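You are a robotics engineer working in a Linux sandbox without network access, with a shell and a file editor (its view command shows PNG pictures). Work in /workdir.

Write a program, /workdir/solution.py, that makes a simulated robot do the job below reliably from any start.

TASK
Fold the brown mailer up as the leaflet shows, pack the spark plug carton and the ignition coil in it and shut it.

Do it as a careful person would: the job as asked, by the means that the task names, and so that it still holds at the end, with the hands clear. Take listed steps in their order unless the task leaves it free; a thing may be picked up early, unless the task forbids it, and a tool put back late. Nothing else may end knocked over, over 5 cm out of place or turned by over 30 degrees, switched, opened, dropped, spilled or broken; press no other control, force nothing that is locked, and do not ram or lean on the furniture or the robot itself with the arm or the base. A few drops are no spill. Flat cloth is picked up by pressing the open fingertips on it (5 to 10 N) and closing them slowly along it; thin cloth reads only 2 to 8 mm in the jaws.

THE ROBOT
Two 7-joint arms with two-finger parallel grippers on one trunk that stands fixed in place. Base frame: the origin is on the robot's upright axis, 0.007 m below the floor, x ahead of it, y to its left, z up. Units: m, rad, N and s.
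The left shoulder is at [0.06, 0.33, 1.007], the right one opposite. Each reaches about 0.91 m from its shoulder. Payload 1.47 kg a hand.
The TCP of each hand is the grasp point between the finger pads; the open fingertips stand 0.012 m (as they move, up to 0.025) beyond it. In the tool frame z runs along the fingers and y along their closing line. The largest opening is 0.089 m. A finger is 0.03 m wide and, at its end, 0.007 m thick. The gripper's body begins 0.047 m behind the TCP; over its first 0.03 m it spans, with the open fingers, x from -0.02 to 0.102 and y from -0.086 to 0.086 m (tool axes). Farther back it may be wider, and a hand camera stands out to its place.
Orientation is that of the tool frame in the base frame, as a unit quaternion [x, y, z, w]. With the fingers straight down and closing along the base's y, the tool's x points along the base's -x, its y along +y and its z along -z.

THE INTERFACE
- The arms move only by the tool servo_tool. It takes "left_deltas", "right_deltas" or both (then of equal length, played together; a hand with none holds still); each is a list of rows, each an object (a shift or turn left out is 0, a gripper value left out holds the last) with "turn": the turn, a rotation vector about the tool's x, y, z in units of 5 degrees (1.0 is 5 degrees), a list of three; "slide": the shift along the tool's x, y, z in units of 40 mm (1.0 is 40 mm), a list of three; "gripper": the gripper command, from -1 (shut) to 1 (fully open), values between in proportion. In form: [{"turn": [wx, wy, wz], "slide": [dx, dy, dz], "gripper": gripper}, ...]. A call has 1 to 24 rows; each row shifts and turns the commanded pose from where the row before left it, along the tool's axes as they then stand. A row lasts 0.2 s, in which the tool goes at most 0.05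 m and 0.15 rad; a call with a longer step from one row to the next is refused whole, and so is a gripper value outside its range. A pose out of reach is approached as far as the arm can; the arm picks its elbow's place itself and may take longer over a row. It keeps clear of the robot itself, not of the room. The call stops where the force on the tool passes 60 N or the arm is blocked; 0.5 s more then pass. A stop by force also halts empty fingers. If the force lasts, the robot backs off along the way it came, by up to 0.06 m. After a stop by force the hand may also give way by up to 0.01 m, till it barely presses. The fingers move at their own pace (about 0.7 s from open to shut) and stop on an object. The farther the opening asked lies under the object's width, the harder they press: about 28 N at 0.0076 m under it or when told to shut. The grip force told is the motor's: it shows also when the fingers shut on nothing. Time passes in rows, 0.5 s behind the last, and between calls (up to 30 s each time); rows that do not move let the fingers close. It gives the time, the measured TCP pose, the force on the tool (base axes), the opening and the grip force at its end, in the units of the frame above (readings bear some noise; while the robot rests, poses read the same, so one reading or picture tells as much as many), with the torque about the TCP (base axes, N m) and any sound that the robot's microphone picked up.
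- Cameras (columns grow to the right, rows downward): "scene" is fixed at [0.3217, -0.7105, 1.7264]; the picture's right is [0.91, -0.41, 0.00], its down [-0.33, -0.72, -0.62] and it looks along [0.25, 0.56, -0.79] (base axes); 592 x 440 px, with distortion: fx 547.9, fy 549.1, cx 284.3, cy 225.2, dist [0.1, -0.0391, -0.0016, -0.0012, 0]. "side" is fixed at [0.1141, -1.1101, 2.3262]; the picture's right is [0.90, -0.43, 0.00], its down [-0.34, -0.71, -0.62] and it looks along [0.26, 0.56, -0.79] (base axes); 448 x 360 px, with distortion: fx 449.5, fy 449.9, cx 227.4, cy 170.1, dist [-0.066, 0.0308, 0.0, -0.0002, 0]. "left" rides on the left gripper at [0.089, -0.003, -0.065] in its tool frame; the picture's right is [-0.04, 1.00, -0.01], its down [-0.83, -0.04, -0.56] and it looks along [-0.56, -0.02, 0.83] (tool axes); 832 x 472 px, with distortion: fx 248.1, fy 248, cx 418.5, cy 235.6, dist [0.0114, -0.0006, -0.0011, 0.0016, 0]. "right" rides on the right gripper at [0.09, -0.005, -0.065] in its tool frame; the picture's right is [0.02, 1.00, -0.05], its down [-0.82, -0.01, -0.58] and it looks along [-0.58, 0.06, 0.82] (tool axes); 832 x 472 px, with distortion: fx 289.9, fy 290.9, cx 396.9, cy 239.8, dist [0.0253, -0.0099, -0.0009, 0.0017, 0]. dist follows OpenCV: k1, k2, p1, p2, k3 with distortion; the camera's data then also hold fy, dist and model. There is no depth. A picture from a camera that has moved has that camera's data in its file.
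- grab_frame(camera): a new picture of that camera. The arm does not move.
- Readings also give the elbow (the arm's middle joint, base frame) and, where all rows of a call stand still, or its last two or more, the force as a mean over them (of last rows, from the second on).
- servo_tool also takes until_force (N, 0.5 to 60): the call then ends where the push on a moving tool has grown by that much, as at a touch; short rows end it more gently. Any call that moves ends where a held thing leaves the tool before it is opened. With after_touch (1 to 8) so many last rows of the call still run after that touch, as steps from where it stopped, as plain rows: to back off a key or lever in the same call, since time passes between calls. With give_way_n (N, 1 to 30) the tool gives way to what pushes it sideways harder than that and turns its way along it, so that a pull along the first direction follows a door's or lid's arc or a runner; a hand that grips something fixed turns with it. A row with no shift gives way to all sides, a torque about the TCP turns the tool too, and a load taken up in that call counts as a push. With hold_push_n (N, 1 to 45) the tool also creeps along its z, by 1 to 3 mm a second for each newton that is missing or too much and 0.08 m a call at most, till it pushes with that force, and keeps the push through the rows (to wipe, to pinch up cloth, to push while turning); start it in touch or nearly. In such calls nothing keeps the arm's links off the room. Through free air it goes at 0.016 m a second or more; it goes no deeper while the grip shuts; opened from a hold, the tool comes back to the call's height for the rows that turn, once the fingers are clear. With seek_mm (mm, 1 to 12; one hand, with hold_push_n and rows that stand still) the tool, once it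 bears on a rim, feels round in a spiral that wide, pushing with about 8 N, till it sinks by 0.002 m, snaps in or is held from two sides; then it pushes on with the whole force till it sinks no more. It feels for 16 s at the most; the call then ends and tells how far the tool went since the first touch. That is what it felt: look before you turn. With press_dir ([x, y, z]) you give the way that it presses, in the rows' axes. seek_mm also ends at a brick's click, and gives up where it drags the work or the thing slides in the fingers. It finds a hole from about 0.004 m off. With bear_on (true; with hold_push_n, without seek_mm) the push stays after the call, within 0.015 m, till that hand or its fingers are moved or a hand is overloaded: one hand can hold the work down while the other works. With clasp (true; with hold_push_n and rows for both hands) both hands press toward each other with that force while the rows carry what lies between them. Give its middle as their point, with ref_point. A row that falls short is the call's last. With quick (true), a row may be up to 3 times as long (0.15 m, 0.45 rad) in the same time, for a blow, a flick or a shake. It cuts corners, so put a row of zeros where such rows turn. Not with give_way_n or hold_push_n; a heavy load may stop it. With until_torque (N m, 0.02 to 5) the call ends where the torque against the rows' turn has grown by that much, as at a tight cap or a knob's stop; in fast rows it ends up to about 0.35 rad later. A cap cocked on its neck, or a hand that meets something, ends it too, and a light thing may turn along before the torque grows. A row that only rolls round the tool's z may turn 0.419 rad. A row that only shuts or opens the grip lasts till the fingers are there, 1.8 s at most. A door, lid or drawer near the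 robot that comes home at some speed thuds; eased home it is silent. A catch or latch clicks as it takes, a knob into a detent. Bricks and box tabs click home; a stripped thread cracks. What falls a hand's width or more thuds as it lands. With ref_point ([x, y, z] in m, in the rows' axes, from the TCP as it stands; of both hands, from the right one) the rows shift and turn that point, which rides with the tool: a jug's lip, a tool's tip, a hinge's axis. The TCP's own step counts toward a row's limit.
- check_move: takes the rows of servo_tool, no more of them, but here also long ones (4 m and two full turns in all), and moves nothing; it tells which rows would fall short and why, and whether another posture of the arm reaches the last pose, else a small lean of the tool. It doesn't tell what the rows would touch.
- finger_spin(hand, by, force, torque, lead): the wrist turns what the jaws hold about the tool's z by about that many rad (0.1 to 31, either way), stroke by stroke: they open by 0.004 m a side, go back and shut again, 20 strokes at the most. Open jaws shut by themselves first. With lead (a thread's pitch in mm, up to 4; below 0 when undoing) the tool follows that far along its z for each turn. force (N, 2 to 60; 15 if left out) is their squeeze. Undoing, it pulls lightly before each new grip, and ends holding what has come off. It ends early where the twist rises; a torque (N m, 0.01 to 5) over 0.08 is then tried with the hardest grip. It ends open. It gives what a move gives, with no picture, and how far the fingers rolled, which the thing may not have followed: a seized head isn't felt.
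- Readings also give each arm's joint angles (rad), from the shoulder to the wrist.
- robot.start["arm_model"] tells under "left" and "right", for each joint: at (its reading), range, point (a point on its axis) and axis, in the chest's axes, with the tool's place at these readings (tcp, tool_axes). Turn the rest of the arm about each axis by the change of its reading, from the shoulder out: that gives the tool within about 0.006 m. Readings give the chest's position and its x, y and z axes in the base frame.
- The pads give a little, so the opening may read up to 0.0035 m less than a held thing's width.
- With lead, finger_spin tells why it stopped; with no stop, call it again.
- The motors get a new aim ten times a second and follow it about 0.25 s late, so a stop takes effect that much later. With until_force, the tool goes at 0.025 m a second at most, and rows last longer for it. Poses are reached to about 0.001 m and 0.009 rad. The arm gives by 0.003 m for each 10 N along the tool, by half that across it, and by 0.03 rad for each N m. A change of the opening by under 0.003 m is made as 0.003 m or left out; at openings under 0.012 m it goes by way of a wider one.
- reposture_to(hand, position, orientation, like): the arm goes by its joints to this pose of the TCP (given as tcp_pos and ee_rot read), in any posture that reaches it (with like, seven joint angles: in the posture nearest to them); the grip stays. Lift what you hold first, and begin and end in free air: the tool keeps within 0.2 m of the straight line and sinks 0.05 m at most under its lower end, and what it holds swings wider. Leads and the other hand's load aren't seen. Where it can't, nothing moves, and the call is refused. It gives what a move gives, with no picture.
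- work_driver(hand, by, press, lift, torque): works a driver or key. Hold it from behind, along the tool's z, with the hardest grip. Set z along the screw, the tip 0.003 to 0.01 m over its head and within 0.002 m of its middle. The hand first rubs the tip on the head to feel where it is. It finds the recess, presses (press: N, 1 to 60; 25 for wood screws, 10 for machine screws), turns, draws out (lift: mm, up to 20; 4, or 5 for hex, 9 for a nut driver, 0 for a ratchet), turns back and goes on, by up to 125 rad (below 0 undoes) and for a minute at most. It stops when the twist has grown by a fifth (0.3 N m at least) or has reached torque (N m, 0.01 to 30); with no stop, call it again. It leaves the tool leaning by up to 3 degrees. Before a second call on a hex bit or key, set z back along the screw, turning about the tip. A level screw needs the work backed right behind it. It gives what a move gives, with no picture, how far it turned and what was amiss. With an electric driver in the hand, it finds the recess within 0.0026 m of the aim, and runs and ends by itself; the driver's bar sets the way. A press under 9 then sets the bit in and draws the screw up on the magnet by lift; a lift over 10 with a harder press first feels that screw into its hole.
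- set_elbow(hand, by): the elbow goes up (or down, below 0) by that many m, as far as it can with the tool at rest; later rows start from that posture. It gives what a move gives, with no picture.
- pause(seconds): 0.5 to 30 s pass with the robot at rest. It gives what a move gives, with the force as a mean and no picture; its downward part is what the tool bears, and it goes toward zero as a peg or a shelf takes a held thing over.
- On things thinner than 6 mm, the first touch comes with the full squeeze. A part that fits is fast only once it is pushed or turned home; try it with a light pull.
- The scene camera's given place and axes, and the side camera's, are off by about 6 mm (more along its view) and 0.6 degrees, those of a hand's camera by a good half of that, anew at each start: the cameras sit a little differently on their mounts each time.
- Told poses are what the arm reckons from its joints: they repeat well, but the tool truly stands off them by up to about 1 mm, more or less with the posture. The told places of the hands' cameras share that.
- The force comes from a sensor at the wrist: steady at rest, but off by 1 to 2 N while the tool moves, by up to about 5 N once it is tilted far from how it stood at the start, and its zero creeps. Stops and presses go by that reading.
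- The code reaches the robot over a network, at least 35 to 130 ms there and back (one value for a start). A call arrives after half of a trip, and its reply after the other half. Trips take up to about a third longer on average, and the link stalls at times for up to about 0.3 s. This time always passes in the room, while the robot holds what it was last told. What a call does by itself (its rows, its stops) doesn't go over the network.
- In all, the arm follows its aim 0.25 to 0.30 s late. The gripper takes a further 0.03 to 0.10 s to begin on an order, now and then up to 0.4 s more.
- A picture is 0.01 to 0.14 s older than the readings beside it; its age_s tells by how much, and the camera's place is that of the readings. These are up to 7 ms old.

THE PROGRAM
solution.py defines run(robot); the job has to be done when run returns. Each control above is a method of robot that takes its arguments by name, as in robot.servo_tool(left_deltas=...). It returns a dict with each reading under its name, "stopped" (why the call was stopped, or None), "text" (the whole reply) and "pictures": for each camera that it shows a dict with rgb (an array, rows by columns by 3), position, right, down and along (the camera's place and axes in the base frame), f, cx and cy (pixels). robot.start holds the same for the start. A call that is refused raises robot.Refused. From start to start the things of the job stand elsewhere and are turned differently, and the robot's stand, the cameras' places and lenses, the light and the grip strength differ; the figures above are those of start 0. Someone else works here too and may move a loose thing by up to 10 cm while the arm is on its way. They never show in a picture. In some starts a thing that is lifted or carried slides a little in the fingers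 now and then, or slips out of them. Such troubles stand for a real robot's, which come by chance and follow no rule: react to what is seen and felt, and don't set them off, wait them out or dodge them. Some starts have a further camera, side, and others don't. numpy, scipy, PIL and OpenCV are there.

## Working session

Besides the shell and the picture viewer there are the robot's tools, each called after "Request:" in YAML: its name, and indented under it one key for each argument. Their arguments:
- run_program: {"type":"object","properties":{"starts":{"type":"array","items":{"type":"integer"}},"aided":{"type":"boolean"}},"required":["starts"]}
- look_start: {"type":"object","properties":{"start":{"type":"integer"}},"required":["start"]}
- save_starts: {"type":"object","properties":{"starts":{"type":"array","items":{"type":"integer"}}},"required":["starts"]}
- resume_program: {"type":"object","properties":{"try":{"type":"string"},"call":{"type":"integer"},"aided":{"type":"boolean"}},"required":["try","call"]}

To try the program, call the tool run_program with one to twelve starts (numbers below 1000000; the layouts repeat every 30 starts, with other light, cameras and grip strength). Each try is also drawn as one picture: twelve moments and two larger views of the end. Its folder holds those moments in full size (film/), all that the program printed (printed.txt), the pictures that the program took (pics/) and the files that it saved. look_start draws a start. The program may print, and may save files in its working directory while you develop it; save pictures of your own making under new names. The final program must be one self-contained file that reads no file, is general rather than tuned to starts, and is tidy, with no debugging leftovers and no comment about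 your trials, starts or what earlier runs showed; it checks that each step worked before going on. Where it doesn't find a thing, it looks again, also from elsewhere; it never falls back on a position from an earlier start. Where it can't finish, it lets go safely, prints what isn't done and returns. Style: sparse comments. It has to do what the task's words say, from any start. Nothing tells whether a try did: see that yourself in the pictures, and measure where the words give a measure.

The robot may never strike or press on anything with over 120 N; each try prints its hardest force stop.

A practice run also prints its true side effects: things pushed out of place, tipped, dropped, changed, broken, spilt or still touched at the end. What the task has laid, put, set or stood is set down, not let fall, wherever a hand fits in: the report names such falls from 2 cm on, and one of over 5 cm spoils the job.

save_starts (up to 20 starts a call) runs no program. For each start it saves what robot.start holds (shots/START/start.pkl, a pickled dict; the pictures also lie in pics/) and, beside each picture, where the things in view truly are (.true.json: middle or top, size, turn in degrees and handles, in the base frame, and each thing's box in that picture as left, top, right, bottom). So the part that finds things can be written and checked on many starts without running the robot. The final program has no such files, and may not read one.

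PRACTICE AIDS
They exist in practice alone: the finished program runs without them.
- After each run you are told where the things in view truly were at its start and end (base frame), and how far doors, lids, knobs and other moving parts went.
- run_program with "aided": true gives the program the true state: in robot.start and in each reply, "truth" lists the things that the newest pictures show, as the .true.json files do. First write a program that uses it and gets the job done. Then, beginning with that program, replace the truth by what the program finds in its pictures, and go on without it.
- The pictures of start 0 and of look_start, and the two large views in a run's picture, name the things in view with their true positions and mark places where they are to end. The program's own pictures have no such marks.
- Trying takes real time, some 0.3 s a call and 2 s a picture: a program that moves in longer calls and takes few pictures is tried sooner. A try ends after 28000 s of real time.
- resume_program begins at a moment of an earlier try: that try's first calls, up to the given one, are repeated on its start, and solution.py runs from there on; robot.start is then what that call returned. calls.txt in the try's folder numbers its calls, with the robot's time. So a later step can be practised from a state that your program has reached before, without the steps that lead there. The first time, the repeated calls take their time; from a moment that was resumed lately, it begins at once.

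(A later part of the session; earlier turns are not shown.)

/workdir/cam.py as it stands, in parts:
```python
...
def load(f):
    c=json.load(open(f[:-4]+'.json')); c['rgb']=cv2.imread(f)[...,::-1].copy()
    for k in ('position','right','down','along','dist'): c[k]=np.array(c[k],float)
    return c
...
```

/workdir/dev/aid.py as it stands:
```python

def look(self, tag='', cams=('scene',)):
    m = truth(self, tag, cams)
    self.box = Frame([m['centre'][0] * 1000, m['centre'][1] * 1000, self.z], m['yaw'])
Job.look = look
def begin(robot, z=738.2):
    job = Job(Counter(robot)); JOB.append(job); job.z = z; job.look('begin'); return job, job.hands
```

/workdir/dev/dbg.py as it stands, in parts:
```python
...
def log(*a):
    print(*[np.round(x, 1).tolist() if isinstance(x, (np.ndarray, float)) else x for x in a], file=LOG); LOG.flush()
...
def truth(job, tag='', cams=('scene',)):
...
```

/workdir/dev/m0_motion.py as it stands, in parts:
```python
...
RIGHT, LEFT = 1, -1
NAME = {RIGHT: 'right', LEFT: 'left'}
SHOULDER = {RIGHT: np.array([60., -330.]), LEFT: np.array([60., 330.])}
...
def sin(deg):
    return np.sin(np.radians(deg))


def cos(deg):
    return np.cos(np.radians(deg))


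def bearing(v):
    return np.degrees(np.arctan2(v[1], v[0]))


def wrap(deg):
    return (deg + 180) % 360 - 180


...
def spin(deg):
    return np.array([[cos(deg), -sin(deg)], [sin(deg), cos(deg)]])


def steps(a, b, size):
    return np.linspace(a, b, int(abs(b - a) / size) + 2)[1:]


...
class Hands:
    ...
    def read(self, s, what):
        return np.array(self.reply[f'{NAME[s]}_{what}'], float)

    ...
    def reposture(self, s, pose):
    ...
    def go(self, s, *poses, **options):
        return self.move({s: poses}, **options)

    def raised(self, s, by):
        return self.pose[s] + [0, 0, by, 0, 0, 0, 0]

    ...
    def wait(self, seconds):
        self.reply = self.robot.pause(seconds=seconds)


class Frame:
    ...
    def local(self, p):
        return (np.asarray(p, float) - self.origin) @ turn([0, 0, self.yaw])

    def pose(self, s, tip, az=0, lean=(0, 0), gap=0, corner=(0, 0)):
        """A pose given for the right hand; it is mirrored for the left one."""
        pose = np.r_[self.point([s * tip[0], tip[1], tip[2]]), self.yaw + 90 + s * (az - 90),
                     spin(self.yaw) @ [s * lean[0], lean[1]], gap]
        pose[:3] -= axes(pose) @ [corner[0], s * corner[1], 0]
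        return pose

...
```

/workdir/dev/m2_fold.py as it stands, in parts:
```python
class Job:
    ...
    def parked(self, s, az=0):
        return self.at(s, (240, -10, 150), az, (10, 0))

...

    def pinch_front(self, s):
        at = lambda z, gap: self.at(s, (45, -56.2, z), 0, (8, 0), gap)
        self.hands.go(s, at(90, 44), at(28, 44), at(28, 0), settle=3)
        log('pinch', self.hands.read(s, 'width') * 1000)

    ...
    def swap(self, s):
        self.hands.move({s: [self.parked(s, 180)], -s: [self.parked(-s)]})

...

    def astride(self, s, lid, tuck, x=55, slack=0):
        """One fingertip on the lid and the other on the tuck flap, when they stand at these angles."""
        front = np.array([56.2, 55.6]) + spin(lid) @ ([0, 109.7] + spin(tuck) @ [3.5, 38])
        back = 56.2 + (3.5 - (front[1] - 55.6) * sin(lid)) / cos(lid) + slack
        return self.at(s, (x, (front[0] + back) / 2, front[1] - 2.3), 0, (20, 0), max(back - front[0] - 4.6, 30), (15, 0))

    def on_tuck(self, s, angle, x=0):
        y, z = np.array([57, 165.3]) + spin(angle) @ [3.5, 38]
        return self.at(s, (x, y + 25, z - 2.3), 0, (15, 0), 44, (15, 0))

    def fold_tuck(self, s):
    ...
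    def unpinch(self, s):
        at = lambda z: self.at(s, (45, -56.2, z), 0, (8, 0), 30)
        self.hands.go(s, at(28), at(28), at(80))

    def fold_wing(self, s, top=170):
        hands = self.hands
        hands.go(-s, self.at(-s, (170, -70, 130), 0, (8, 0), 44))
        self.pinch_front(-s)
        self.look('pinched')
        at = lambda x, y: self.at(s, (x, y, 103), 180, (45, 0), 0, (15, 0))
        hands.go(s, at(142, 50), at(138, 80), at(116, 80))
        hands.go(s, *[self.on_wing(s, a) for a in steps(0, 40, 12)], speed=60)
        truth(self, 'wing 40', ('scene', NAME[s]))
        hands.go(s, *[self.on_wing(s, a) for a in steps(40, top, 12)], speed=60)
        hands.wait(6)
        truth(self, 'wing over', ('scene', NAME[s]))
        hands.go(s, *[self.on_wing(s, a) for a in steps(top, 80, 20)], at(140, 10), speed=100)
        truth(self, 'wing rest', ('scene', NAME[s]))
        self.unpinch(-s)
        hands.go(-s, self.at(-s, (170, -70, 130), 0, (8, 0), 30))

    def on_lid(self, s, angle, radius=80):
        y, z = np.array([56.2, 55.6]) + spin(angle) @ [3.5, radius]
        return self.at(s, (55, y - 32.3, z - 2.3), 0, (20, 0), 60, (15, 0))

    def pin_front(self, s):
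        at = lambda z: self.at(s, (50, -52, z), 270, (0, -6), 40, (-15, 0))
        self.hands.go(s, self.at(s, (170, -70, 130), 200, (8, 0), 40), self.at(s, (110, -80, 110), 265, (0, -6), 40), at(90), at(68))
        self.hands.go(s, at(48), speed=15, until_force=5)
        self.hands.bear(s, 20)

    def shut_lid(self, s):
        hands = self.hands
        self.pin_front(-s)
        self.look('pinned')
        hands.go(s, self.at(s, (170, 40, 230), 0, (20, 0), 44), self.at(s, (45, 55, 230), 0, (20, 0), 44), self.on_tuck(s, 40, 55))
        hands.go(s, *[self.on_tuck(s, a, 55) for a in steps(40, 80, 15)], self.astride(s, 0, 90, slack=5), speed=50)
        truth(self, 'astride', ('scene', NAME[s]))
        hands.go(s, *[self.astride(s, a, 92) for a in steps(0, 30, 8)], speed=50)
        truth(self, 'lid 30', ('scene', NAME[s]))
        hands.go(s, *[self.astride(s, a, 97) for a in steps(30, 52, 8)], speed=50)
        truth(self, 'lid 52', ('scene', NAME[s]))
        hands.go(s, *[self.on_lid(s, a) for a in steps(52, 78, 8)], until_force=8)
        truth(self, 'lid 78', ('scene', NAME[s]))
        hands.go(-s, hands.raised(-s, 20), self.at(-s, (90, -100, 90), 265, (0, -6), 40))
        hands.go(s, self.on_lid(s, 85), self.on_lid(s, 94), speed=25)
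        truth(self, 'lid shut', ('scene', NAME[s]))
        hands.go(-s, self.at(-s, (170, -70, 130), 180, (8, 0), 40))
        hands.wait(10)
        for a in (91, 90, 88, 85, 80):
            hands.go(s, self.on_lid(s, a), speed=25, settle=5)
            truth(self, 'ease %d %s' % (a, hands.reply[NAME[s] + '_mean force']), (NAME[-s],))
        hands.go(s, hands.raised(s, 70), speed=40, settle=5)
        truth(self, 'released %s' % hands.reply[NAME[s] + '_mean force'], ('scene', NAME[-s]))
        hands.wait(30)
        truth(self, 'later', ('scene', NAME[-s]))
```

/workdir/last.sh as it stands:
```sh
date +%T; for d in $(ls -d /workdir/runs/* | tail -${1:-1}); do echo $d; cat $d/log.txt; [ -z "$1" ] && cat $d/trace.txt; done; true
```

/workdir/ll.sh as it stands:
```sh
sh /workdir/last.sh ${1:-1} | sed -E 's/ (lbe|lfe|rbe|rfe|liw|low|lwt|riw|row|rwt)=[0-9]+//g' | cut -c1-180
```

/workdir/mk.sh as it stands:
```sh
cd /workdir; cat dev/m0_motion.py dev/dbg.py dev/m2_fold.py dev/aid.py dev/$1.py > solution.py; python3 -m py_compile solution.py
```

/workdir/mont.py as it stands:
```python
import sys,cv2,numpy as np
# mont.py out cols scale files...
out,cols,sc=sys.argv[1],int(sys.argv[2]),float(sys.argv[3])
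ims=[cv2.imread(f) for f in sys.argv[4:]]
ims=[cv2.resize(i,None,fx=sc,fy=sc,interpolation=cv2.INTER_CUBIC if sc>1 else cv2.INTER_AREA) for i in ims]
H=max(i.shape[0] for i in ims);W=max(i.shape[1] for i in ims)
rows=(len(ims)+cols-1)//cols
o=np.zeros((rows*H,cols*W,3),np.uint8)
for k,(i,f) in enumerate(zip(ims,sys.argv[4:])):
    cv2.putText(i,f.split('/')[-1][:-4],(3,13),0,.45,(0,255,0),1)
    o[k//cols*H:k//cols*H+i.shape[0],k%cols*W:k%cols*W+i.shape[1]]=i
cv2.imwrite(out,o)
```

```bash
cd /workdir && sh ll.sh
```

```text
08:06:43
/workdir/runs/033_start7
begin call 1 t 295.3 [0.552, -0.018, 0.739] -88.0 0 l=2 tf=1
wing pinched 2.4 call 4 t 300.4 [0.552, -0.018, 0.74] -88.0 0 bw=89 fw=90 l=1 tf=1
tuck over call 7 t 306.5 [0.551, -0.018, 0.741] -88.0 1 bw=89 fw=90 l=2 tf=86
tuck rest call 10 t 311.3 [0.552, -0.018, 0.739] -88.0 0 bw=89 fw=90 l=1 tf=42
free call 11 t 311.3 [0.552, -0.018, 0.739] -88.0 0 bw=89 l=1 tf=42
pinch 2.4
pinched call 14 t 316.4 [0.553, -0.018, 0.74] -88.0 0 bw=89 fw=90 l=1
wing 40 call 18 t 320.1 [0.552, -0.018, 0.741] -88.0 2 bw=91 fw=91 l=9 rlw=16
wing over call 22 t 329.7 [0.553, -0.017, 0.74] -87.0 0 bw=88 fw=90 l=-3 rlw=157
wing rest call 25 t 332.3 [0.552, -0.018, 0.739] -88.0 0 bw=89 fw=90 rlw=93
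free call 32 t 345.9 [0.552, -0.018, 0.739] -88.0 0 fw=90 rlw=93 tf=41
pinch 2.4
pinched call 35 t 351.2 [0.551, -0.018, 0.739] -88.0 0 bw=89 fw=90 rlw=93
wing 40 call 39 t 355.7 [0.551, -0.018, 0.741] -88.0 1 bw=91 fw=91 l=8 llw=17 rlw=93
wing over call 43 t 365.3 [0.553, -0.019, 0.74] -89.0 0 bw=88 fw=90 l=-3 llw=158
wing rest call 46 t 368.5 [0.551, -0.018, 0.739] -88.0 0 bw=89 fw=90 llw=93 rlw=93
free call 53 t 381.5 [0.551, -0.018, 0.739] -88.0 0 llw=93 rlw=93 tf=41
pinned call 57 t 388.9 [0.552, -0.017, 0.739] -88.0 0 bw=89 fw=91 rlw=93 tf=41
astride call 61 t 394.0 [0.552, -0.017, 0.739] -88.0 0 bw=91 fw=91 l=11 llw=93 rlw=93 tf=61
lid 30 call 64 t 396.9 [0.552, -0.017, 0.739] -88.0 0 bw=90 fw=91 l=39 llw=93 rlw=93 tf=68
lid 52 call 67 t 399.5 [0.552, -0.017, 0.739] -88.0 0 fw=91 l=54 llw=93 rlw=93 tf=81
lid 78 call 70 t 401.0 [0.552, -0.017, 0.739] -88.0 0 fw=91 l=46 llw=93 rlw=93 tf=91
  ! 402.2 ['stopped in row 3 (right hand): the held thing left the tool; the commanded pose is now the measured one']
lid shut call 75 t 406.5 [0.539, -0.018, 0.739] -86.0 0 bw=91 fw=90 l=87 llw=93 rlw=92 tf=39
ease 91 [1.14, 0.53, 6.08] call 79 t 422.1 [0.538, -0.018, 0.739] -86.0 0 bw=91 fw=91 l=87 llw=93 rlw=92 tf=38
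ease 90 [0.98, 0.85, 5.7] call 81 t 424.1 [0.538, -0.018, 0.739] -86.0 0 bw=91 fw=91 l=87 llw=93 rlw=92 tf=38
ease 88 [0.18, -0.12, 2.53] call 83 t 426.0 [0.538, -0.018, 0.739] -86.0 0 bw=91 fw=91 l=87 llw=93 rlw=92 tf=38
ease 85 [-0.45, -0.13, 0.74] call 85 t 428.7 [0.538, -0.019, 0.739] -86.0 0 bw=91 fw=91 l=85 llw=93 rlw=92 tf=38
ease 80 [-0.47, -0.16, -0.02] call 87 t 431.0 [0.537, -0.017, 0.74] -87.0 0 bw=91 fw=91 l=77 llw=93 rlw=92 tf=40
released [-0.54, -0.44, -0.49] call 90 t 434.5 [0.537, -0.017, 0.739] -87.0 0 bw=91 fw=91 l=54 llw=93 rlw=92 tf=40
later call 93 t 465.4 [0.537, -0.017, 0.739] -87.0 0 bw=91 fw=91 l=54 llw=93 rlw=92 tf=40
```

```bash
cd /workdir && P=runs/033_start7/pics; ls $P | grep png | tail -24 | tr '\n' ' '; tail -19 runs/033_start7/trace.txt | head -9; set -- $(ls $P/*left.png | tail -5); python3 mont.py /tmp/m.png 2 0.9 $1 $2 $3 $4
```

```text
269_left.png 271_scene.png 272_left.png 279_scene.png 283_scene.png 286_scene.png 287_left.png 289_scene.png 290_left.png 292_scene.png 293_left.png 295_scene.png 296_left.png 300_scene.png 301_left.png 305_right.png 307_right.png 309_right.png 312_right.png 314_right.png 316_scene.png 317_right.png 320_scene.png 321_right.png 381.5 l tip -240.5 -9.5 150.4 | err -0.5 0.5 0.4 -0 0 -0 | F 0.3 -0.0 0.1 | w 0.0 | q 0.1 0.1 -0.0 2.1 0.2 0.9 1.6 | el 0.32 
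385.4 r tip 49.8 -67.6 65.2 | err -0.2 -0.7 -1.2 0 0 0 | F 0.8 -0.0 -0.2 | w 39.6 | q -0.3 0.4 0.8 2.2 -0.5 0.7 -2.2 | el -0.33 
387.3 r tip 49.2 -67.0 54.4 | err -0.8 -0.0 8.0 0 0 0 | F 0.8 -0.1 0.7 | w 39.6 | q -0.2 0.4 0.8 2.2 -0.5 0.7 -2.2 | el -0.33 STOP
388.9 r tip 48.9 -66.2 53.6 | err -0.4 0.8 -0.8 0 -1 -0 | F 2.6 -2.9 22.8 | w 41.7 | q -0.2 0.4 0.8 2.2 -0.6 0.6 -2.2 | el -0.32 
392.1 l tip -41.3 60.9 199.7 | err -0.8 0.6 1.5 -0 0 0 | F 0.3 -0.1 -0.4 | w 43.5 | q 0.4 0.5 0.1 1.5 0.2 1.1 1.9 | el 0.27 
394.0 l tip -42.8 42.0 173.9 | err -1.9 0.5 2.3 0 -0 -0 | F -0.3 -0.2 2.8 | w 40.8 | q 0.3 0.4 0.1 1.7 0.3 0.9 1.8 | el 0.28 
396.9 l tip -40.8 -8.8 139.3 | err 0.1 -0.1 3.0 -0 0 -0 | F -1.4 -2.3 6.9 | w 45.2 | q 0.3 0.3 0.1 1.9 0.4 0.8 1.8 | el 0.28 
399.5 l tip -36.4 -20.9 106.7 | err 4.5 -1.9 11.5 -0 -0 0 | F 0.6 -9.4 17.8 | w 68.3 | q 0.3 0.3 0.2 2.0 0.4 0.7 1.8 | el 0.27 
401.0 l tip -36.7 -23.9 109.6 | err 4.2 29.7 31.1 -1 -1 0 | F -1.8 -2.2 5.2 | w 63.6 | q 0.4 0.3 0.2 2.0 0.4 0.7 1.8 | el 0.27 STOP
```

View /tmp/m.png

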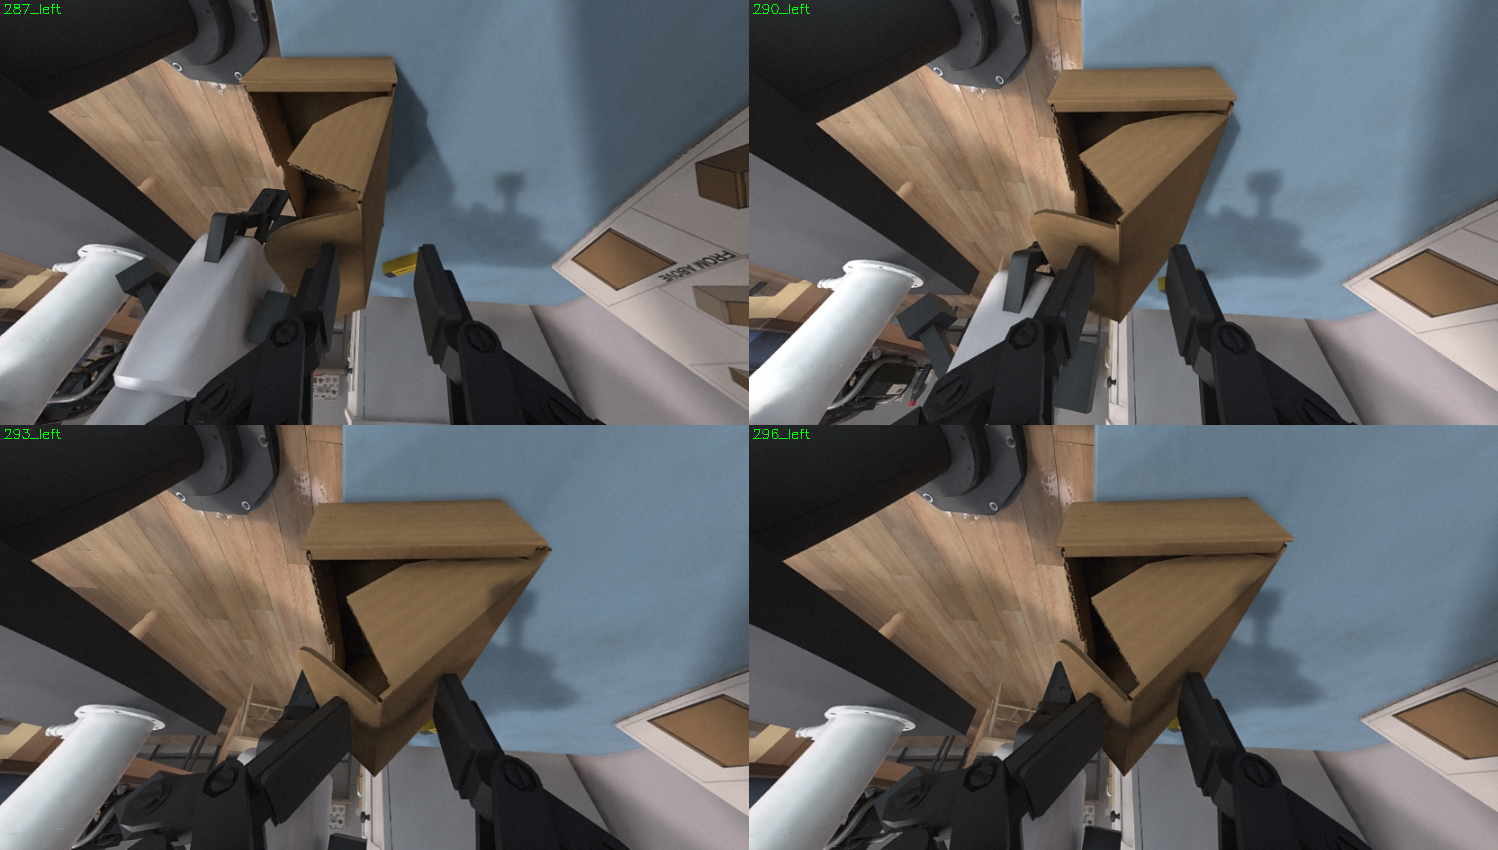

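```bash
cd /workdir
python3 - <<'E'
import json,glob,numpy as np
for n in range(30):
    T={}
    for f in glob.glob(f'shots/{n}/pics/*.true.json'):
        d=json.load(open(f))
        d=d if isinstance(d,list) else d.get('things',d)
        for t in d: T[t['name']]=t
    if n==7: print(T['ignition coil'],T['spark plug carton'])
    m=T['brown mailer']; o='%2d m %.2f %5.2f %4.0f'%(n,m['centre'][0],m['centre'][1],m['yaw'])
    for k in ('spark plug carton','ignition coil'):
        if k not in T: o+=' | none'; continue
        c=np.array(T[k]['centre'][:2]); d=[np.linalg.norm(c-[.06,s*.33]) for s in (1,-1)]
        o+=' | %.2f %5.2f %4.0f r%.2f'%(c[0],c[1],T[k]['yaw'],min(d))
    print(o)
E
```

```text
 0 m 0.60 -0.09  -70 | 0.58  0.23   85 r0.53 | 0.57 -0.40  -80 r0.52
 1 m 0.45  0.03  -32 | 0.59 -0.32  149 r0.53 | 0.45  0.31  -36 r0.39
 2 m 0.58 -0.01 -131 | 0.64  0.19    7 r0.60 | 0.56 -0.27   22 r0.50
 3 m 0.58 -0.03 -144 | 0.65  0.20  -43 r0.60 | 0.52 -0.37  157 r0.47
 4 m 0.61 -0.18 -109 | 0.76  0.03  129 r0.76 | 0.54 -0.53    2 r0.52
 5 m 0.57 -0.06  -70 | 0.68 -0.47 -147 r0.64 | 0.71  0.15   76 r0.67
 6 m 0.59  0.02  -53 | 0.60  0.30  -67 r0.54 | 0.60 -0.27  178 r0.55
{'name': 'ignition coil', 'centre': [0.748, 0.234, 0.75], 'size': [0.059, 0.041, 0.023], 'yaw': 121.0, 'tilt': 0, 'foot_top_z': [0.738, 0.761], 'box': [456, 311, 488, 333]} {'name': 'spark plug carton', 'centre': [0.674, -0.309, 0.752], 'size': [0.09, 0.027, 0.027], 'yaw': 40.0, 'tilt': 0, 'foot_top_z': [0.738, 0.765], 'box': [192, 276, 247, 316]}
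 7 m 0.59 -0.03 -100 | 0.67 -0.31   40 r0.61 | 0.75  0.23  121 r0.69
 8 m 0.58 -0.10  -33 | 0.53 -0.44   13 r0.48 | 0.54  0.26 -146 r0.49
 9 m 0.54  0.01 -115 | 0.52  0.40  115 r0.46 | 0.55 -0.25 -119 r0.50
10 m 0.58 -0.13 -117 | 0.59  0.14  167 r0.57 | 0.49 -0.41 -114 r0.44
11 m 0.61 -0.08  -50 | 0.55  0.18    0 r0.51 | 0.49 -0.37   55 r0.43
12 m 0.57 -0.14  -71 | 0.52  0.20  141 r0.48 | 0.68 -0.45  144 r0.63
13 m 0.62 -0.12   20 | 0.57  0.21   23 r0.52 | 0.64 -0.45  112 r0.59
14 m 0.62 -0.09   18 | 0.50  0.26  -74 r0.44 | 0.47 -0.30   -1 r0.42
15 m 0.60 -0.13  -54 | 0.61  0.18   10 r0.57 | 0.51 -0.30  -93 r0.45
16 m 0.58 -0.28   17 | 0.58  0.19  -36 r0.54 | 0.63 -0.49  -17 r0.59
17 m 0.60 -0.07  -71 | 0.61 -0.38  -32 r0.56 | 0.65  0.30  -39 r0.59
18 m 0.62 -0.08   15 | 0.70  0.30  -75 r0.64 | 0.57 -0.28  110 r0.52
19 m 0.58 -0.01 -134 | 0.69  0.28  -94 r0.63 | 0.71 -0.37  103 r0.66
20 m 0.62 -0.20   -6 | 0.80  0.12 -142 r0.77 | 0.61 -0.39   83 r0.55
21 m 0.46  0.05 -110 | 0.43  0.26 -156 r0.38 | 0.60 -0.26 -162 r0.55
22 m 0.64 -0.10  136 | 0.60 -0.41  169 r0.55 | 0.65  0.16   88 r0.61
23 m 0.52  0.28  -56 | 0.34  0.64   69 r0.42 | 0.84  0.07  174 r0.82
24 m 0.58  0.05  -53 | 0.65  0.32 -150 r0.59 | 0.65 -0.32   89 r0.59
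25 m 0.57 -0.05  -60 | 0.55  0.30  -68 r0.49 | 0.70 -0.26  -55 r0.64
26 m 0.60 -0.11  -18 | 0.64  0.40  -85 r0.58 | 0.62 -0.32  -82 r0.56
27 m 0.59 -0.01  122 | 0.64 -0.34   40 r0.58 | 0.50  0.39  127 r0.45
28 m 0.42 -0.02 -170 | 0.39 -0.33   21 r0.33 | 0.60  0.23   46 r0.55
29 m 0.60 -0.02 -151 | 0.69 -0.37   -3 r0.63 | 0.59  0.22  -57 r0.54
```

```bash
cd /workdir && python3 - <<'E'
s=open('dev/m2_fold.py').read()
i=s.index('    def pin_front')
s=s[:i]+'''    def shut_lid(self, s):
        hands = self.hands
        hands.go(s, self.at(s, (170, 40, 230), 0, (20, 0), 44), self.at(s, (10, 55, 230), 0, (20, 0), 44), self.on_tuck(s, 35, 15))
        hands.go(s, *[self.on_tuck(s, a, 15) for a in steps(35, 80, 15)], self.astride(s, 8, 95, slack=8), self.astride(s, 12, 112), speed=40)
        truth(self, 'astride', ('scene', NAME[s]))
        hands.go(s, *[self.astride(s, a, 116) for a in steps(12, 35, 8)], speed=40)
        truth(self, 'lid 35', ('scene', NAME[s]))
        hands.go(s, *[self.astride(s, a, 118) for a in steps(35, 56, 8)], speed=40)
        truth(self, 'lid 56', ('scene', NAME[s]))
        hands.go(s, *[self.astride(s, a, 118) for a in steps(56, 69, 4)], speed=30)
        truth(self, 'lid 69', ('scene', NAME[s]))
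        hands.go(s, self.on_lid(s, 71, 70), speed=40)
        truth(self, 'lid 71', ('scene', NAME[s]))
        hands.go(s, self.on_lid(s, 80), self.on_lid(s, 94), speed=25)
        truth(self, 'lid shut', ('scene', NAME[s]))
        hands.wait(15)
        for a in (90, 87, 80):
            hands.go(s, self.on_lid(s, a), speed=25, settle=5)
            truth(self, 'ease %d %s' % (a, hands.reply[NAME[s] + '_mean force']), (NAME[-s],))
        hands.go(s, hands.raised(s, 70), speed=40, settle=5)
        truth(self, 'released %s' % hands.reply[NAME[s] + '_mean force'], ('scene', NAME[-s]))
        hands.wait(30)
        truth(self, 'later', ('scene', NAME[-s]))

    def pack(self, s, centre, yaw, size):
        hands = self.hands
        radial = bearing(centre - SHOULDER[s])
        grip = lambda az, z, gap: np.r_[centre, self.box.origin[2] + z, az, 10 * cos(az), 10 * sin(az), gap]
        far = lambda az: np.linalg.norm(centre + 47 * np.array([cos(az), sin(az)]) - SHOULDER[s]) + 1000 * (abs(az - radial) > 150)
        az = min((radial + wrap(yaw + k - radial) for k in (0, 180)), key=far)
        hands.go(s, grip(az, 90, size[1] + 24), grip(az, 40, size[1] + 24))
        hands.go(s, grip(az, 10, size[1] + 24), speed=60, settle=4)
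        empty = np.array(hands.reply[NAME[s] + '_mean force'])
        for gap in np.arange(size[1] + 4, size[1] - 8, -3.1):
            hands.go(s, grip(az, 10, gap), settle=1)
            log('gap', gap, hands.read(s, 'width') * 1000, hands.read(s, 'grip_force'))
            if hands.read(s, 'grip_force') > 6:
                break
        hands.go(s, hands.raised(s, 75), speed=100, settle=6)
        log('weight', np.round(np.array(hands.reply[NAME[s] + '_mean force']) - empty, 2).tolist())
        at = lambda x, z, g=gap: self.at(s, (x, 1, z), 270, (0, -10), g)
        hands.go(s, self.at(s, (200, -20, 85), 225, (-7, -7), gap), self.at(s, (110, -20, 85), 265, (0, -10), gap), at(27, 85), at(27, 75))
        hands.go(s, at(27, 11), until_force=5)
        truth(self, 'set down', ('scene', NAME[s]))
        z = self.box.local(hands.pose[s][:3])[2]
        hands.go(s, at(27, z, gap + 8), at(27, z, gap + 8), at(27, 85, gap + 8), self.at(s, (110, -20, 95), 265, (0, -10), gap + 8), self.parked(s, 180))
'''
s=s.replace("x=55, slack=0","x=15, slack=0").replace("spin(tuck) @ [3.5, 38]","spin(tuck) @ [3.5, np.interp(lid, (10, 60), (36, 24))]")
s=s.replace("(55, y - 32.3, z - 2.3)","(15, y - 32.3, z - 2.3)").replace("max(back - front[0] - 4.6, 30)","back - front[0] - 4.6")
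open('dev/m2_fold.py','w').write(s)
E
cat > dev/x_lid.py <<'E'
def run(robot):
    job, h = begin(robot)
    job.pack(RIGHT, np.array([674., -309]), 40, (90, 27, 27))
    job.look('free')
    job.pack(LEFT, np.array([748., 234]), 121, (59, 41, 23))
    job.swap(RIGHT); job.look('free', ('left', 'scene'))
    job.fold_tuck(LEFT); job.look('free')
    job.fold_wing(RIGHT)
    h.go(RIGHT, job.parked(RIGHT, 180)); h.go(LEFT, job.parked(LEFT))
    job.swap(LEFT); job.look('free')
    job.fold_wing(LEFT)
    h.go(LEFT, job.parked(LEFT, 180)); h.go(RIGHT, job.parked(RIGHT)); h.go(LEFT, job.parked(LEFT))
    job.look('free', ('left', 'scene'))
    job.shut_lid(RIGHT)
E
sh mk.sh x_lid
```

```text
(no output)
```

Request:
resume_program:
  try: "027_start7"
  call: 185
  aided: true

```text
start 7: the program crashed; ended at 425 s after 67 calls; force stops 0; side effects: rt box front is still touched; rt plug is still touched; picture: runs/034_start7/film.png
truly, at the start (base frame, m): brown mailer middle [0.593, -0.028, 0.739], turned -100.0 degrees; spark plug carton middle [0.674, -0.309, 0.752], turned 40.0 degrees; brown mailer inside top [0.597, -0.029, 0.741], turned -100.0 degrees; ignition coil middle [0.748, 0.234, 0.75], turned 121.0 degrees; brown mailer left front ear middle [0.531, 0.095, 0.739], turned to -0.0 degrees (shut 90.0, open 0.0); brown mailer right front ear middle [0.494, -0.124, 0.739], turned to -0.0 degrees (shut 90.0, open 0.0); brown mailer front wall middle [0.511, -0.014, 0.739], turned to -0.0 degrees (shut 90.0, open 0.0); brown mailer right inner wall middle [0.564, -0.202, 0.739], turned to 0.0 degrees (shut 90.0, open 0.0); brown mailer right wall top middle [0.569, -0.173, 0.739], turned to 0.0 degrees (shut 90.0, open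 0.0); brown mailer right outer wall middle [0.574, -0.144, 0.739], turned to -0.0 degrees (shut 90.0, open 0.0); brown mailer left outer wall middle [0.613, 0.087, 0.739], turned to -0.0 degrees (shut 90.0, open 0.0); brown mailer left wall top middle [0.618, 0.117, 0.739], turned to 0.0 degrees (shut 90.0, open 0.0); brown mailer left inner wall middle [0.623, 0.146, 0.739], turned to 0.0 degrees (shut 90.0, open 0.0); brown mailer right back ear middle [0.656, -0.152, 0.739], turned to 0.0 degrees (shut 90.0, open 0.0)
truly, at the end (base frame, m): brown mailer middle [0.553, -0.017, 0.739], turned -88.0 degrees; spark plug carton middle [0.544, -0.045, 0.754], turned 2.0 degrees; brown mailer inside top [0.557, -0.017, 0.741], turned -88.0 degrees; ignition coil middle [0.553, 0.01, 0.752], turned -177.0 degrees; brown mailer front wall middle [0.496, -0.019, 0.766], turned to 90.1 degrees (shut 90.0, open 0.0); brown mailer right wall top middle [0.556, -0.104, 0.794], turned to 83.8 degrees (shut 90.0, open 0.0); brown mailer left lid wing middle [0.606, 0.085, 0.85], turned to 0.1 degrees (shut 90.0, open 0.0); brown mailer right inner wall middle [0.556, -0.101, 0.768], turned to 95.4 degrees (shut 90.0, open 0.0); brown mailer right outer wall middle [0.556, -0.107, 0.767], turned to 89.5 degrees (shut 90.0, open 0.0); brown mailer left wall top middle [0.549, 0.07, 0.794], turned to 94.5 degrees (shut 90.0, open 0.0); brown mailer right lid wing middle [0.593, -0.095, 0.851], turned to 92.4 degrees (shut 90.0, open 0.0); brown mailer left back ear middle [0.581, 0.071, 0.765], turned to 89.5 degrees (shut 90.0, open 0.0); brown mailer back wall middle [0.609, -0.015, 0.767], turned to 89.3 degrees (shut 90.0, open 0.0); brown mailer left outer wall middle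 [0.549, 0.073, 0.767], turned to 89.5 degrees (shut 90.0, open 0.0); brown mailer left inner wall middle [0.55, 0.066, 0.767], turned to 84.7 degrees (shut 90.0, open 0.0); brown mailer lid middle [0.61, -0.015, 0.849], turned to 0.3 degrees (shut 90.0, open 0.0)
truly, parts that move: brown mailer left front ear turns from 90 (shut) to 0 (open) degrees: -0 at the start, -0 to 89.5 on the way, 89.5 at the end; brown mailer right front ear turns from 90 (shut) to 0 (open) degrees: -0 at the start, -0 to 89.5 on the way, 89.5 at the end; brown mailer front wall turns from 90 (shut) to 0 (open) degrees: -0 at the start, -0 to 90.7 on the way, 90.1 at the end; brown mailer right inner wall turns from 90 (shut) to 0 (open) degrees: 0 at the start, 0 to 95.4 on the way, 95.4 at the end; brown mailer right wall top turns from 90 (shut) to 0 (open) degrees: 0 at the start, 0 to 83.8 on the way, 83.8 at the end; brown mailer right outer wall turns from 90 (shut) to 0 (open) degrees: -0 at the start, -0 to 89.5 on the way, 89.5 at the end; brown mailer left outer wall turns from 90 (shut) to 0 (open) degrees: -0 at the start, -0 to 89.5 on the way, 89.5 at the end; brown mailer left wall top turns from 90 (shut) to 0 (open) degrees: 0 at the start, 0 to 94.5 on the way, 94.5 at the end
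Traceback (most recent call last):
  File "solution.py", line 564, in run
    job.fold_wing(LEFT)
    ~~~~~~~~~~~~~^^^^^^
  File "solution.py", line 486, in fold_wing
    hands.go(s, at(142, 50), at(138, 80), at(116, 80))
    ~~~~~~~~^^^^^^^^^^^^^^^^^^^^^^^^^^^^^^^^^^^^^^^^^^
  File "solution.py", line 177, in go
    return self.move({s: poses}, **options)
           ~~~~~~~~~^^^^^^^^^^^^^^^^^^^^^^^
  File "solution.py", line 155, in move
    raise Trouble(f'a move was stopped: {stopped}')
<run_path>.Trouble: a move was stopped: stopped in row 7 (left hand): the arm was blocked; the commanded pose is now the measured one
```

```bash
cd /workdir && sh ll.sh | grep -v '^wing\|^pinch'
```

```text
08:13:36
/workdir/runs/034_start7
begin call 1 t 295.3 [0.552, -0.018, 0.739] -88.0 0 bw=89 fw=90 l=2 tf=1
gap 31.0 31.3 0.1
gap 27.9 28.4 0.0
gap 24.8 26.4 5.3
gap 21.7 26.4 15.6
weight [-0.07, 0.05, -0.9]
set down call 14 t 327.3 [0.552, -0.018, 0.739] -88.0 0 bw=89 fw=90 l=2 tf=1
free call 16 t 331.9 [0.552, -0.018, 0.739] -88.0 0 bw=89 fw=90 l=2 tf=1
gap 45.0 44.9 0.0
gap 41.9 42.0 0.0
gap 38.8 40.8 18.4
weight [-0.06, -0.05, -0.94]
set down call 27 t 355.9 [0.552, -0.018, 0.739] -88.0 0 bw=89 fw=90 l=2 tf=1
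free call 32 t 366.9 [0.552, -0.018, 0.739] -88.0 0 bw=89 fw=90 l=2 tf=1
tuck over call 38 t 378.2 [0.553, -0.018, 0.739] -88.0 0 bw=90 fw=90 rlw=1 tf=86
tuck rest call 41 t 382.9 [0.553, -0.017, 0.739] -88.0 0 bw=90 fw=90 tf=42
free call 42 t 382.9 [0.553, -0.017, 0.739] -88.0 0 bw=90 fw=90 tf=42
free call 63 t 418.3 [0.554, -0.017, 0.739] -88.0 0 fw=90 rlw=92 tf=41
  ! 425.4 ['the left forearm leant on something, up to 18 N', 'stopped in row 7 (left hand): the arm was blocked; the commanded pose is now the measured one']
```

```bash
cd /workdir
tail -12 runs/034_start7/trace.txt; grep -n " l tip -1[12]" runs/033_start7/trace.txt | head; python3 mont.py /tmp/m.png 2 1.3 $(ls runs/034_start7/film/* | tail -1) shots/7/pics/000_side.png 2>&1 | tail -1; ls shots/7/pics | head -20
```

```text
404.5 r tip 151.4 9.5 92.4 | err 0.8 -0.5 -0.0 -0 0 0 | F 1.2 -0.2 -0.1 | w 0.0 | q -0.8 0.6 0.9 2.0 0.4 0.8 -1.9 | el -0.45 
406.7 l tip -44.6 -56.4 80.4 | err 0.4 -0.2 0.4 0 -0 -0 | F -0.1 -0.6 -0.6 | w 29.9 | q 0.1 0.4 0.5 2.1 -0.1 0.7 2.2 | el 0.29 
408.1 l tip -169.8 -71.4 129.6 | err 0.2 -1.4 -0.4 0 -0 0 | F 0.4 0.3 0.2 | w 29.9 | q -0.2 0.0 0.5 2.3 0.2 0.8 1.8 | el 0.31 
409.9 r tip 240.0 -10.1 151.0 | err -0.0 -0.1 1.0 -0 -0 0 | F 0.6 0.2 -0.4 | w 0.0 | q -0.7 0.2 0.8 2.0 0.0 1.0 -1.5 | el -0.36 
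411.9 l tip -239.3 -10.9 150.3 | err 0.7 -0.9 0.3 0 0 -0 | F 0.2 -0.2 -0.3 | w 0.0 | q -0.3 0.1 0.4 2.1 0.2 0.9 1.7 | el 0.33 
417.5 l tip -239.5 -11.2 150.1 | err 0.5 -1.2 0.1 0 0 0 | F 0.4 -0.1 -0.1 | w 0.0 | q -0.5 0.1 0.6 2.1 0.1 0.9 -1.3 | el 0.34 
417.5 r tip 239.9 -10.1 150.9 | err -0.1 -0.1 0.9 0 0 0 | F 0.7 -0.1 -0.3 | w 0.0 | q -0.4 0.2 0.5 2.0 0.1 1.0 1.4 | el -0.34 
418.3 l tip -239.4 -11.0 150.1 | err 0.6 -1.0 0.1 0 -0 0 | F 0.2 -0.0 -0.5 | w 0.0 | q -0.5 0.1 0.6 2.1 0.1 0.9 -1.4 | el 0.34 
418.3 r tip 239.7 -10.6 150.7 | err -0.3 -0.6 0.7 0 0 0 | F 0.8 -0.0 -0.3 | w 0.0 | q -0.3 0.2 0.4 2.0 0.1 1.0 1.6 | el -0.34 
419.6 r tip 170.7 -70.3 129.9 | err 0.7 -0.3 -0.1 0 0 0 | F 0.6 0.1 -0.2 | w 44.0 | q -0.3 0.0 0.5 2.3 0.2 0.8 1.7 | el -0.32 
423.4 r tip 46.0 -57.4 28.2 | err 1.0 -1.2 0.2 0 0 0 | F 1.7 -1.5 2.8 | w 2.4 | q -0.0 0.4 0.5 2.1 -0.2 0.6 2.1 | el -0.31 
425.4 l tip -151.2 54.3 94.1 | err -24.6 -25.7 1.7 -0 0 -1 | F 0.4 -0.1 -1.0 | w 0.0 | q -0.6 0.6 0.7 1.9 0.6 0.7 -1.9 | el 0.40 STOP
22:354.1 l tip -128.2 79.4 91.9 | err -1.6 -0.6 -0.5 -0 0 0 | F 0.3 -0.1 -1.0 | w 0.0 | q -0.1 0.6 0.2 1.8 0.9 0.9 -2.0 | el 0.33 
23:355.7 l tip -123.7 39.5 91.8 | err -2.4 -0.3 0.0 0 -0 -0 | F -0.8 1.6 -1.1 | w 0.0 | q -0.1 0.5 0.3 2.0 1.0 0.9 -2.1 | el 0.34 
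000_left.json
000_left.png
000_left.true.json
000_right.json
000_right.png
000_right.true.json
000_scene.json
000_scene.png
000_scene.true.json
000_side.json
000_side.png
000_side.true.json
```

View /workdir/runs/034_start7/film.png

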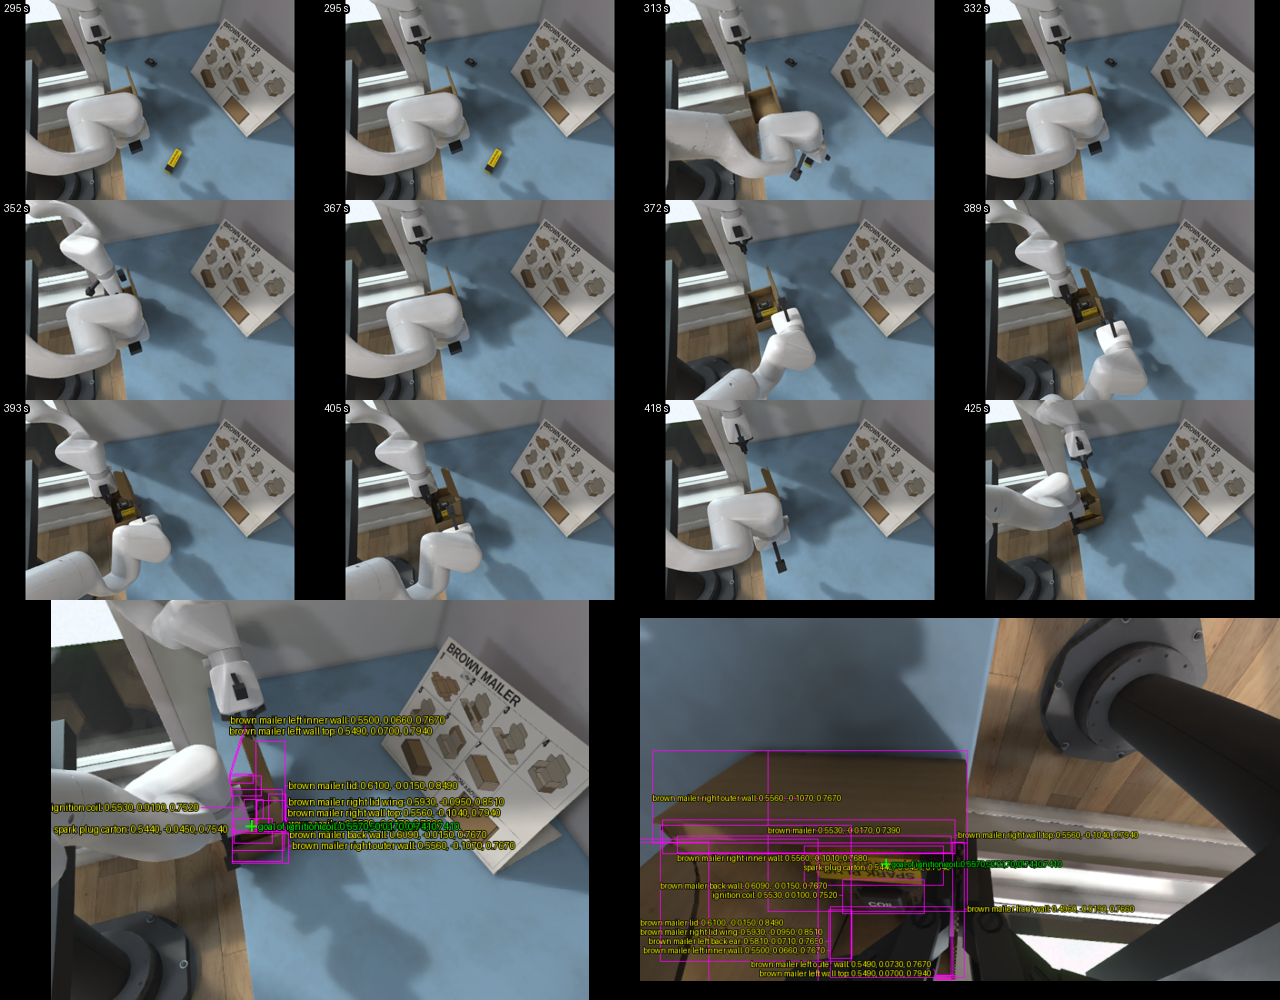

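```bash
cd /workdir
cat > dev/x_lid.py <<'E'
def run(robot):
    job, h = begin(robot)
    for s in NAME: h.reposture(s, h.pose[s])
    job.fold_wing(LEFT)
    h.go(LEFT, job.parked(LEFT, 180)); h.go(RIGHT, job.parked(RIGHT)); h.reposture(LEFT, job.parked(LEFT))
    job.look('free', ('left', 'scene'))
    job.shut_lid(RIGHT)
E
python3 - <<'E'
s=open('/workdir/dev/m2_fold.py').read()
s=s.replace("def pinch_front(self, s):","def pinch_front(self, s, low=28):").replace("at(90, 44), at(28, 44), at(28, 0), settle=3","at(90, 44), at(low, 44), at(low, 0), settle=3")
s=s.replace("        self.pinch_front(-s)\n        self.look('pinched')","        self.pinch_front(-s, 37)\n        self.look('pinched')").replace("at(28), at(28), at(80))\n\n    def fold_wing","at(37), at(37), at(80))\n\n    def fold_wing")
open('/workdir/dev/m2_fold.py','w').write(s)
E
sh mk.sh x_lid
```

```text
(no output)
```

Request:
resume_program:
  try: "034_start7"
  call: 248
  aided: true

```text
start 7: the program ran to its end; ended at 528 s after 56 calls; force stops 0; side effects: rt box hangs over the edge; picture: runs/035_start7/film.png
truly, at the start (base frame, m): brown mailer middle [0.593, -0.028, 0.739], turned -100.0 degrees; spark plug carton middle [0.674, -0.309, 0.752], turned 40.0 degrees; brown mailer inside top [0.597, -0.029, 0.741], turned -100.0 degrees; ignition coil middle [0.748, 0.234, 0.75], turned 121.0 degrees; brown mailer left front ear middle [0.531, 0.095, 0.739], turned to -0.0 degrees (shut 90.0, open 0.0); brown mailer right front ear middle [0.494, -0.124, 0.739], turned to -0.0 degrees (shut 90.0, open 0.0); brown mailer front wall middle [0.511, -0.014, 0.739], turned to -0.0 degrees (shut 90.0, open 0.0); brown mailer right inner wall middle [0.564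, -0.202, 0.739], turned to 0.0 degrees (shut 90.0, open 0.0); brown mailer right wall top middle [0.569, -0.173, 0.739], turned to 0.0 degrees (shut 90.0, open 0.0); brown mailer right outer wall middle [0.574, -0.144, 0.739], turned to -0.0 degrees (shut 90.0, open 0.0); brown mailer left outer wall middle [0.613, 0.087, 0.739], turned to -0.0 degrees (shut 90.0, open 0.0); brown mailer left wall top middle [0.618, 0.117, 0.739], turned to 0.0 degrees (shut 90.0, open 0.0); brown mailer left inner wall middle [0.623, 0.146, 0.739], turned to 0.0 degrees (shut 90.0, open 0.0); brown mailer right back ear middle [0.656, -0.152, 0.739], turned to 0.0 degrees (shut 90.0, open 0.0)
truly, at the end (base frame, m): brown mailer middle [0.541, -0.017, 0.739], turned -92.0 degrees; spark plug carton middle [0.538, -0.043, 0.754], turned -2.0 degrees; ignition coil middle [0.539, 0.011, 0.752], turned 178.0 degrees; brown mailer tuck flap middle [0.482, -0.015, 0.851], turned to 46.6 degrees (shut 90.0, open 0.0); brown mailer lid middle [0.551, -0.017, 0.825], turned to 54.3 degrees (shut 90.0, open 0.0); brown mailer right lid wing middle [0.536, -0.096, 0.809], turned to 92.3 degrees (shut 90.0, open 0.0); brown mailer left lid wing middle [0.54, 0.063, 0.809], turned to 91.5 degrees (shut 90.0, open 0.0); brown mailer front wall middle [0.485, -0.015, 0.766], turned to 90.8 degrees (shut 90.0, open 0.0); brown mailer right wall top middle [0.538, -0.104, 0.794], turned to 83.8 degrees (shut 90.0, open 0.0); brown mailer left wall top middle [0.543, 0.07, 0.794], turned to 94.5 degrees (shut 90.0, open 0.0); brown mailer right front ear middle [0.507, -0.103, 0.765], turned to 89.5 degrees (shut 90.0, open 0.0); brown mailer right inner wall middle [0.538, -0.1, 0.768], turned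 to 95.4 degrees (shut 90.0, open 0.0); brown mailer right outer wall middle [0.538, -0.106, 0.767], turned to 89.5 degrees (shut 90.0, open 0.0); brown mailer back wall middle [0.596, -0.018, 0.767], turned to 91.3 degrees (shut 90.0, open 0.0); brown mailer left outer wall middle [0.544, 0.073, 0.767], turned to 89.5 degrees (shut 90.0, open 0.0)
truly, parts that move: brown mailer left front ear turns from 90 (shut) to 0 (open) degrees: -0 at the start, -0 to -0 on the way, -0 at the end; brown mailer right front ear turns from 90 (shut) to 0 (open) degrees: -0 at the start, -0 to 89.5 on the way, 89.5 at the end; brown mailer front wall turns from 90 (shut) to 0 (open) degrees: -0 at the start, -0 to 91.4 on the way, 90.8 at the end; brown mailer right inner wall turns from 90 (shut) to 0 (open) degrees: 0 at the start, 0 to 95.4 on the way, 95.4 at the end; brown mailer right wall top turns from 90 (shut) to 0 (open) degrees: 0 at the start, 0 to 83.8 on the way, 83.8 at the end; brown mailer right outer wall turns from 90 (shut) to 0 (open) degrees: -0 at the start, -0 to 89.5 on the way, 89.5 at the end; brown mailer left outer wall turns from 90 (shut) to 0 (open) degrees: -0 at the start, -0 to 89.5 on the way, 89.5 at the end; brown mailer left wall top turns from 90 (shut) to 0 (open) degrees: 0 at the start, 0 to 94.5 on the way, 94.5 at the end
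```

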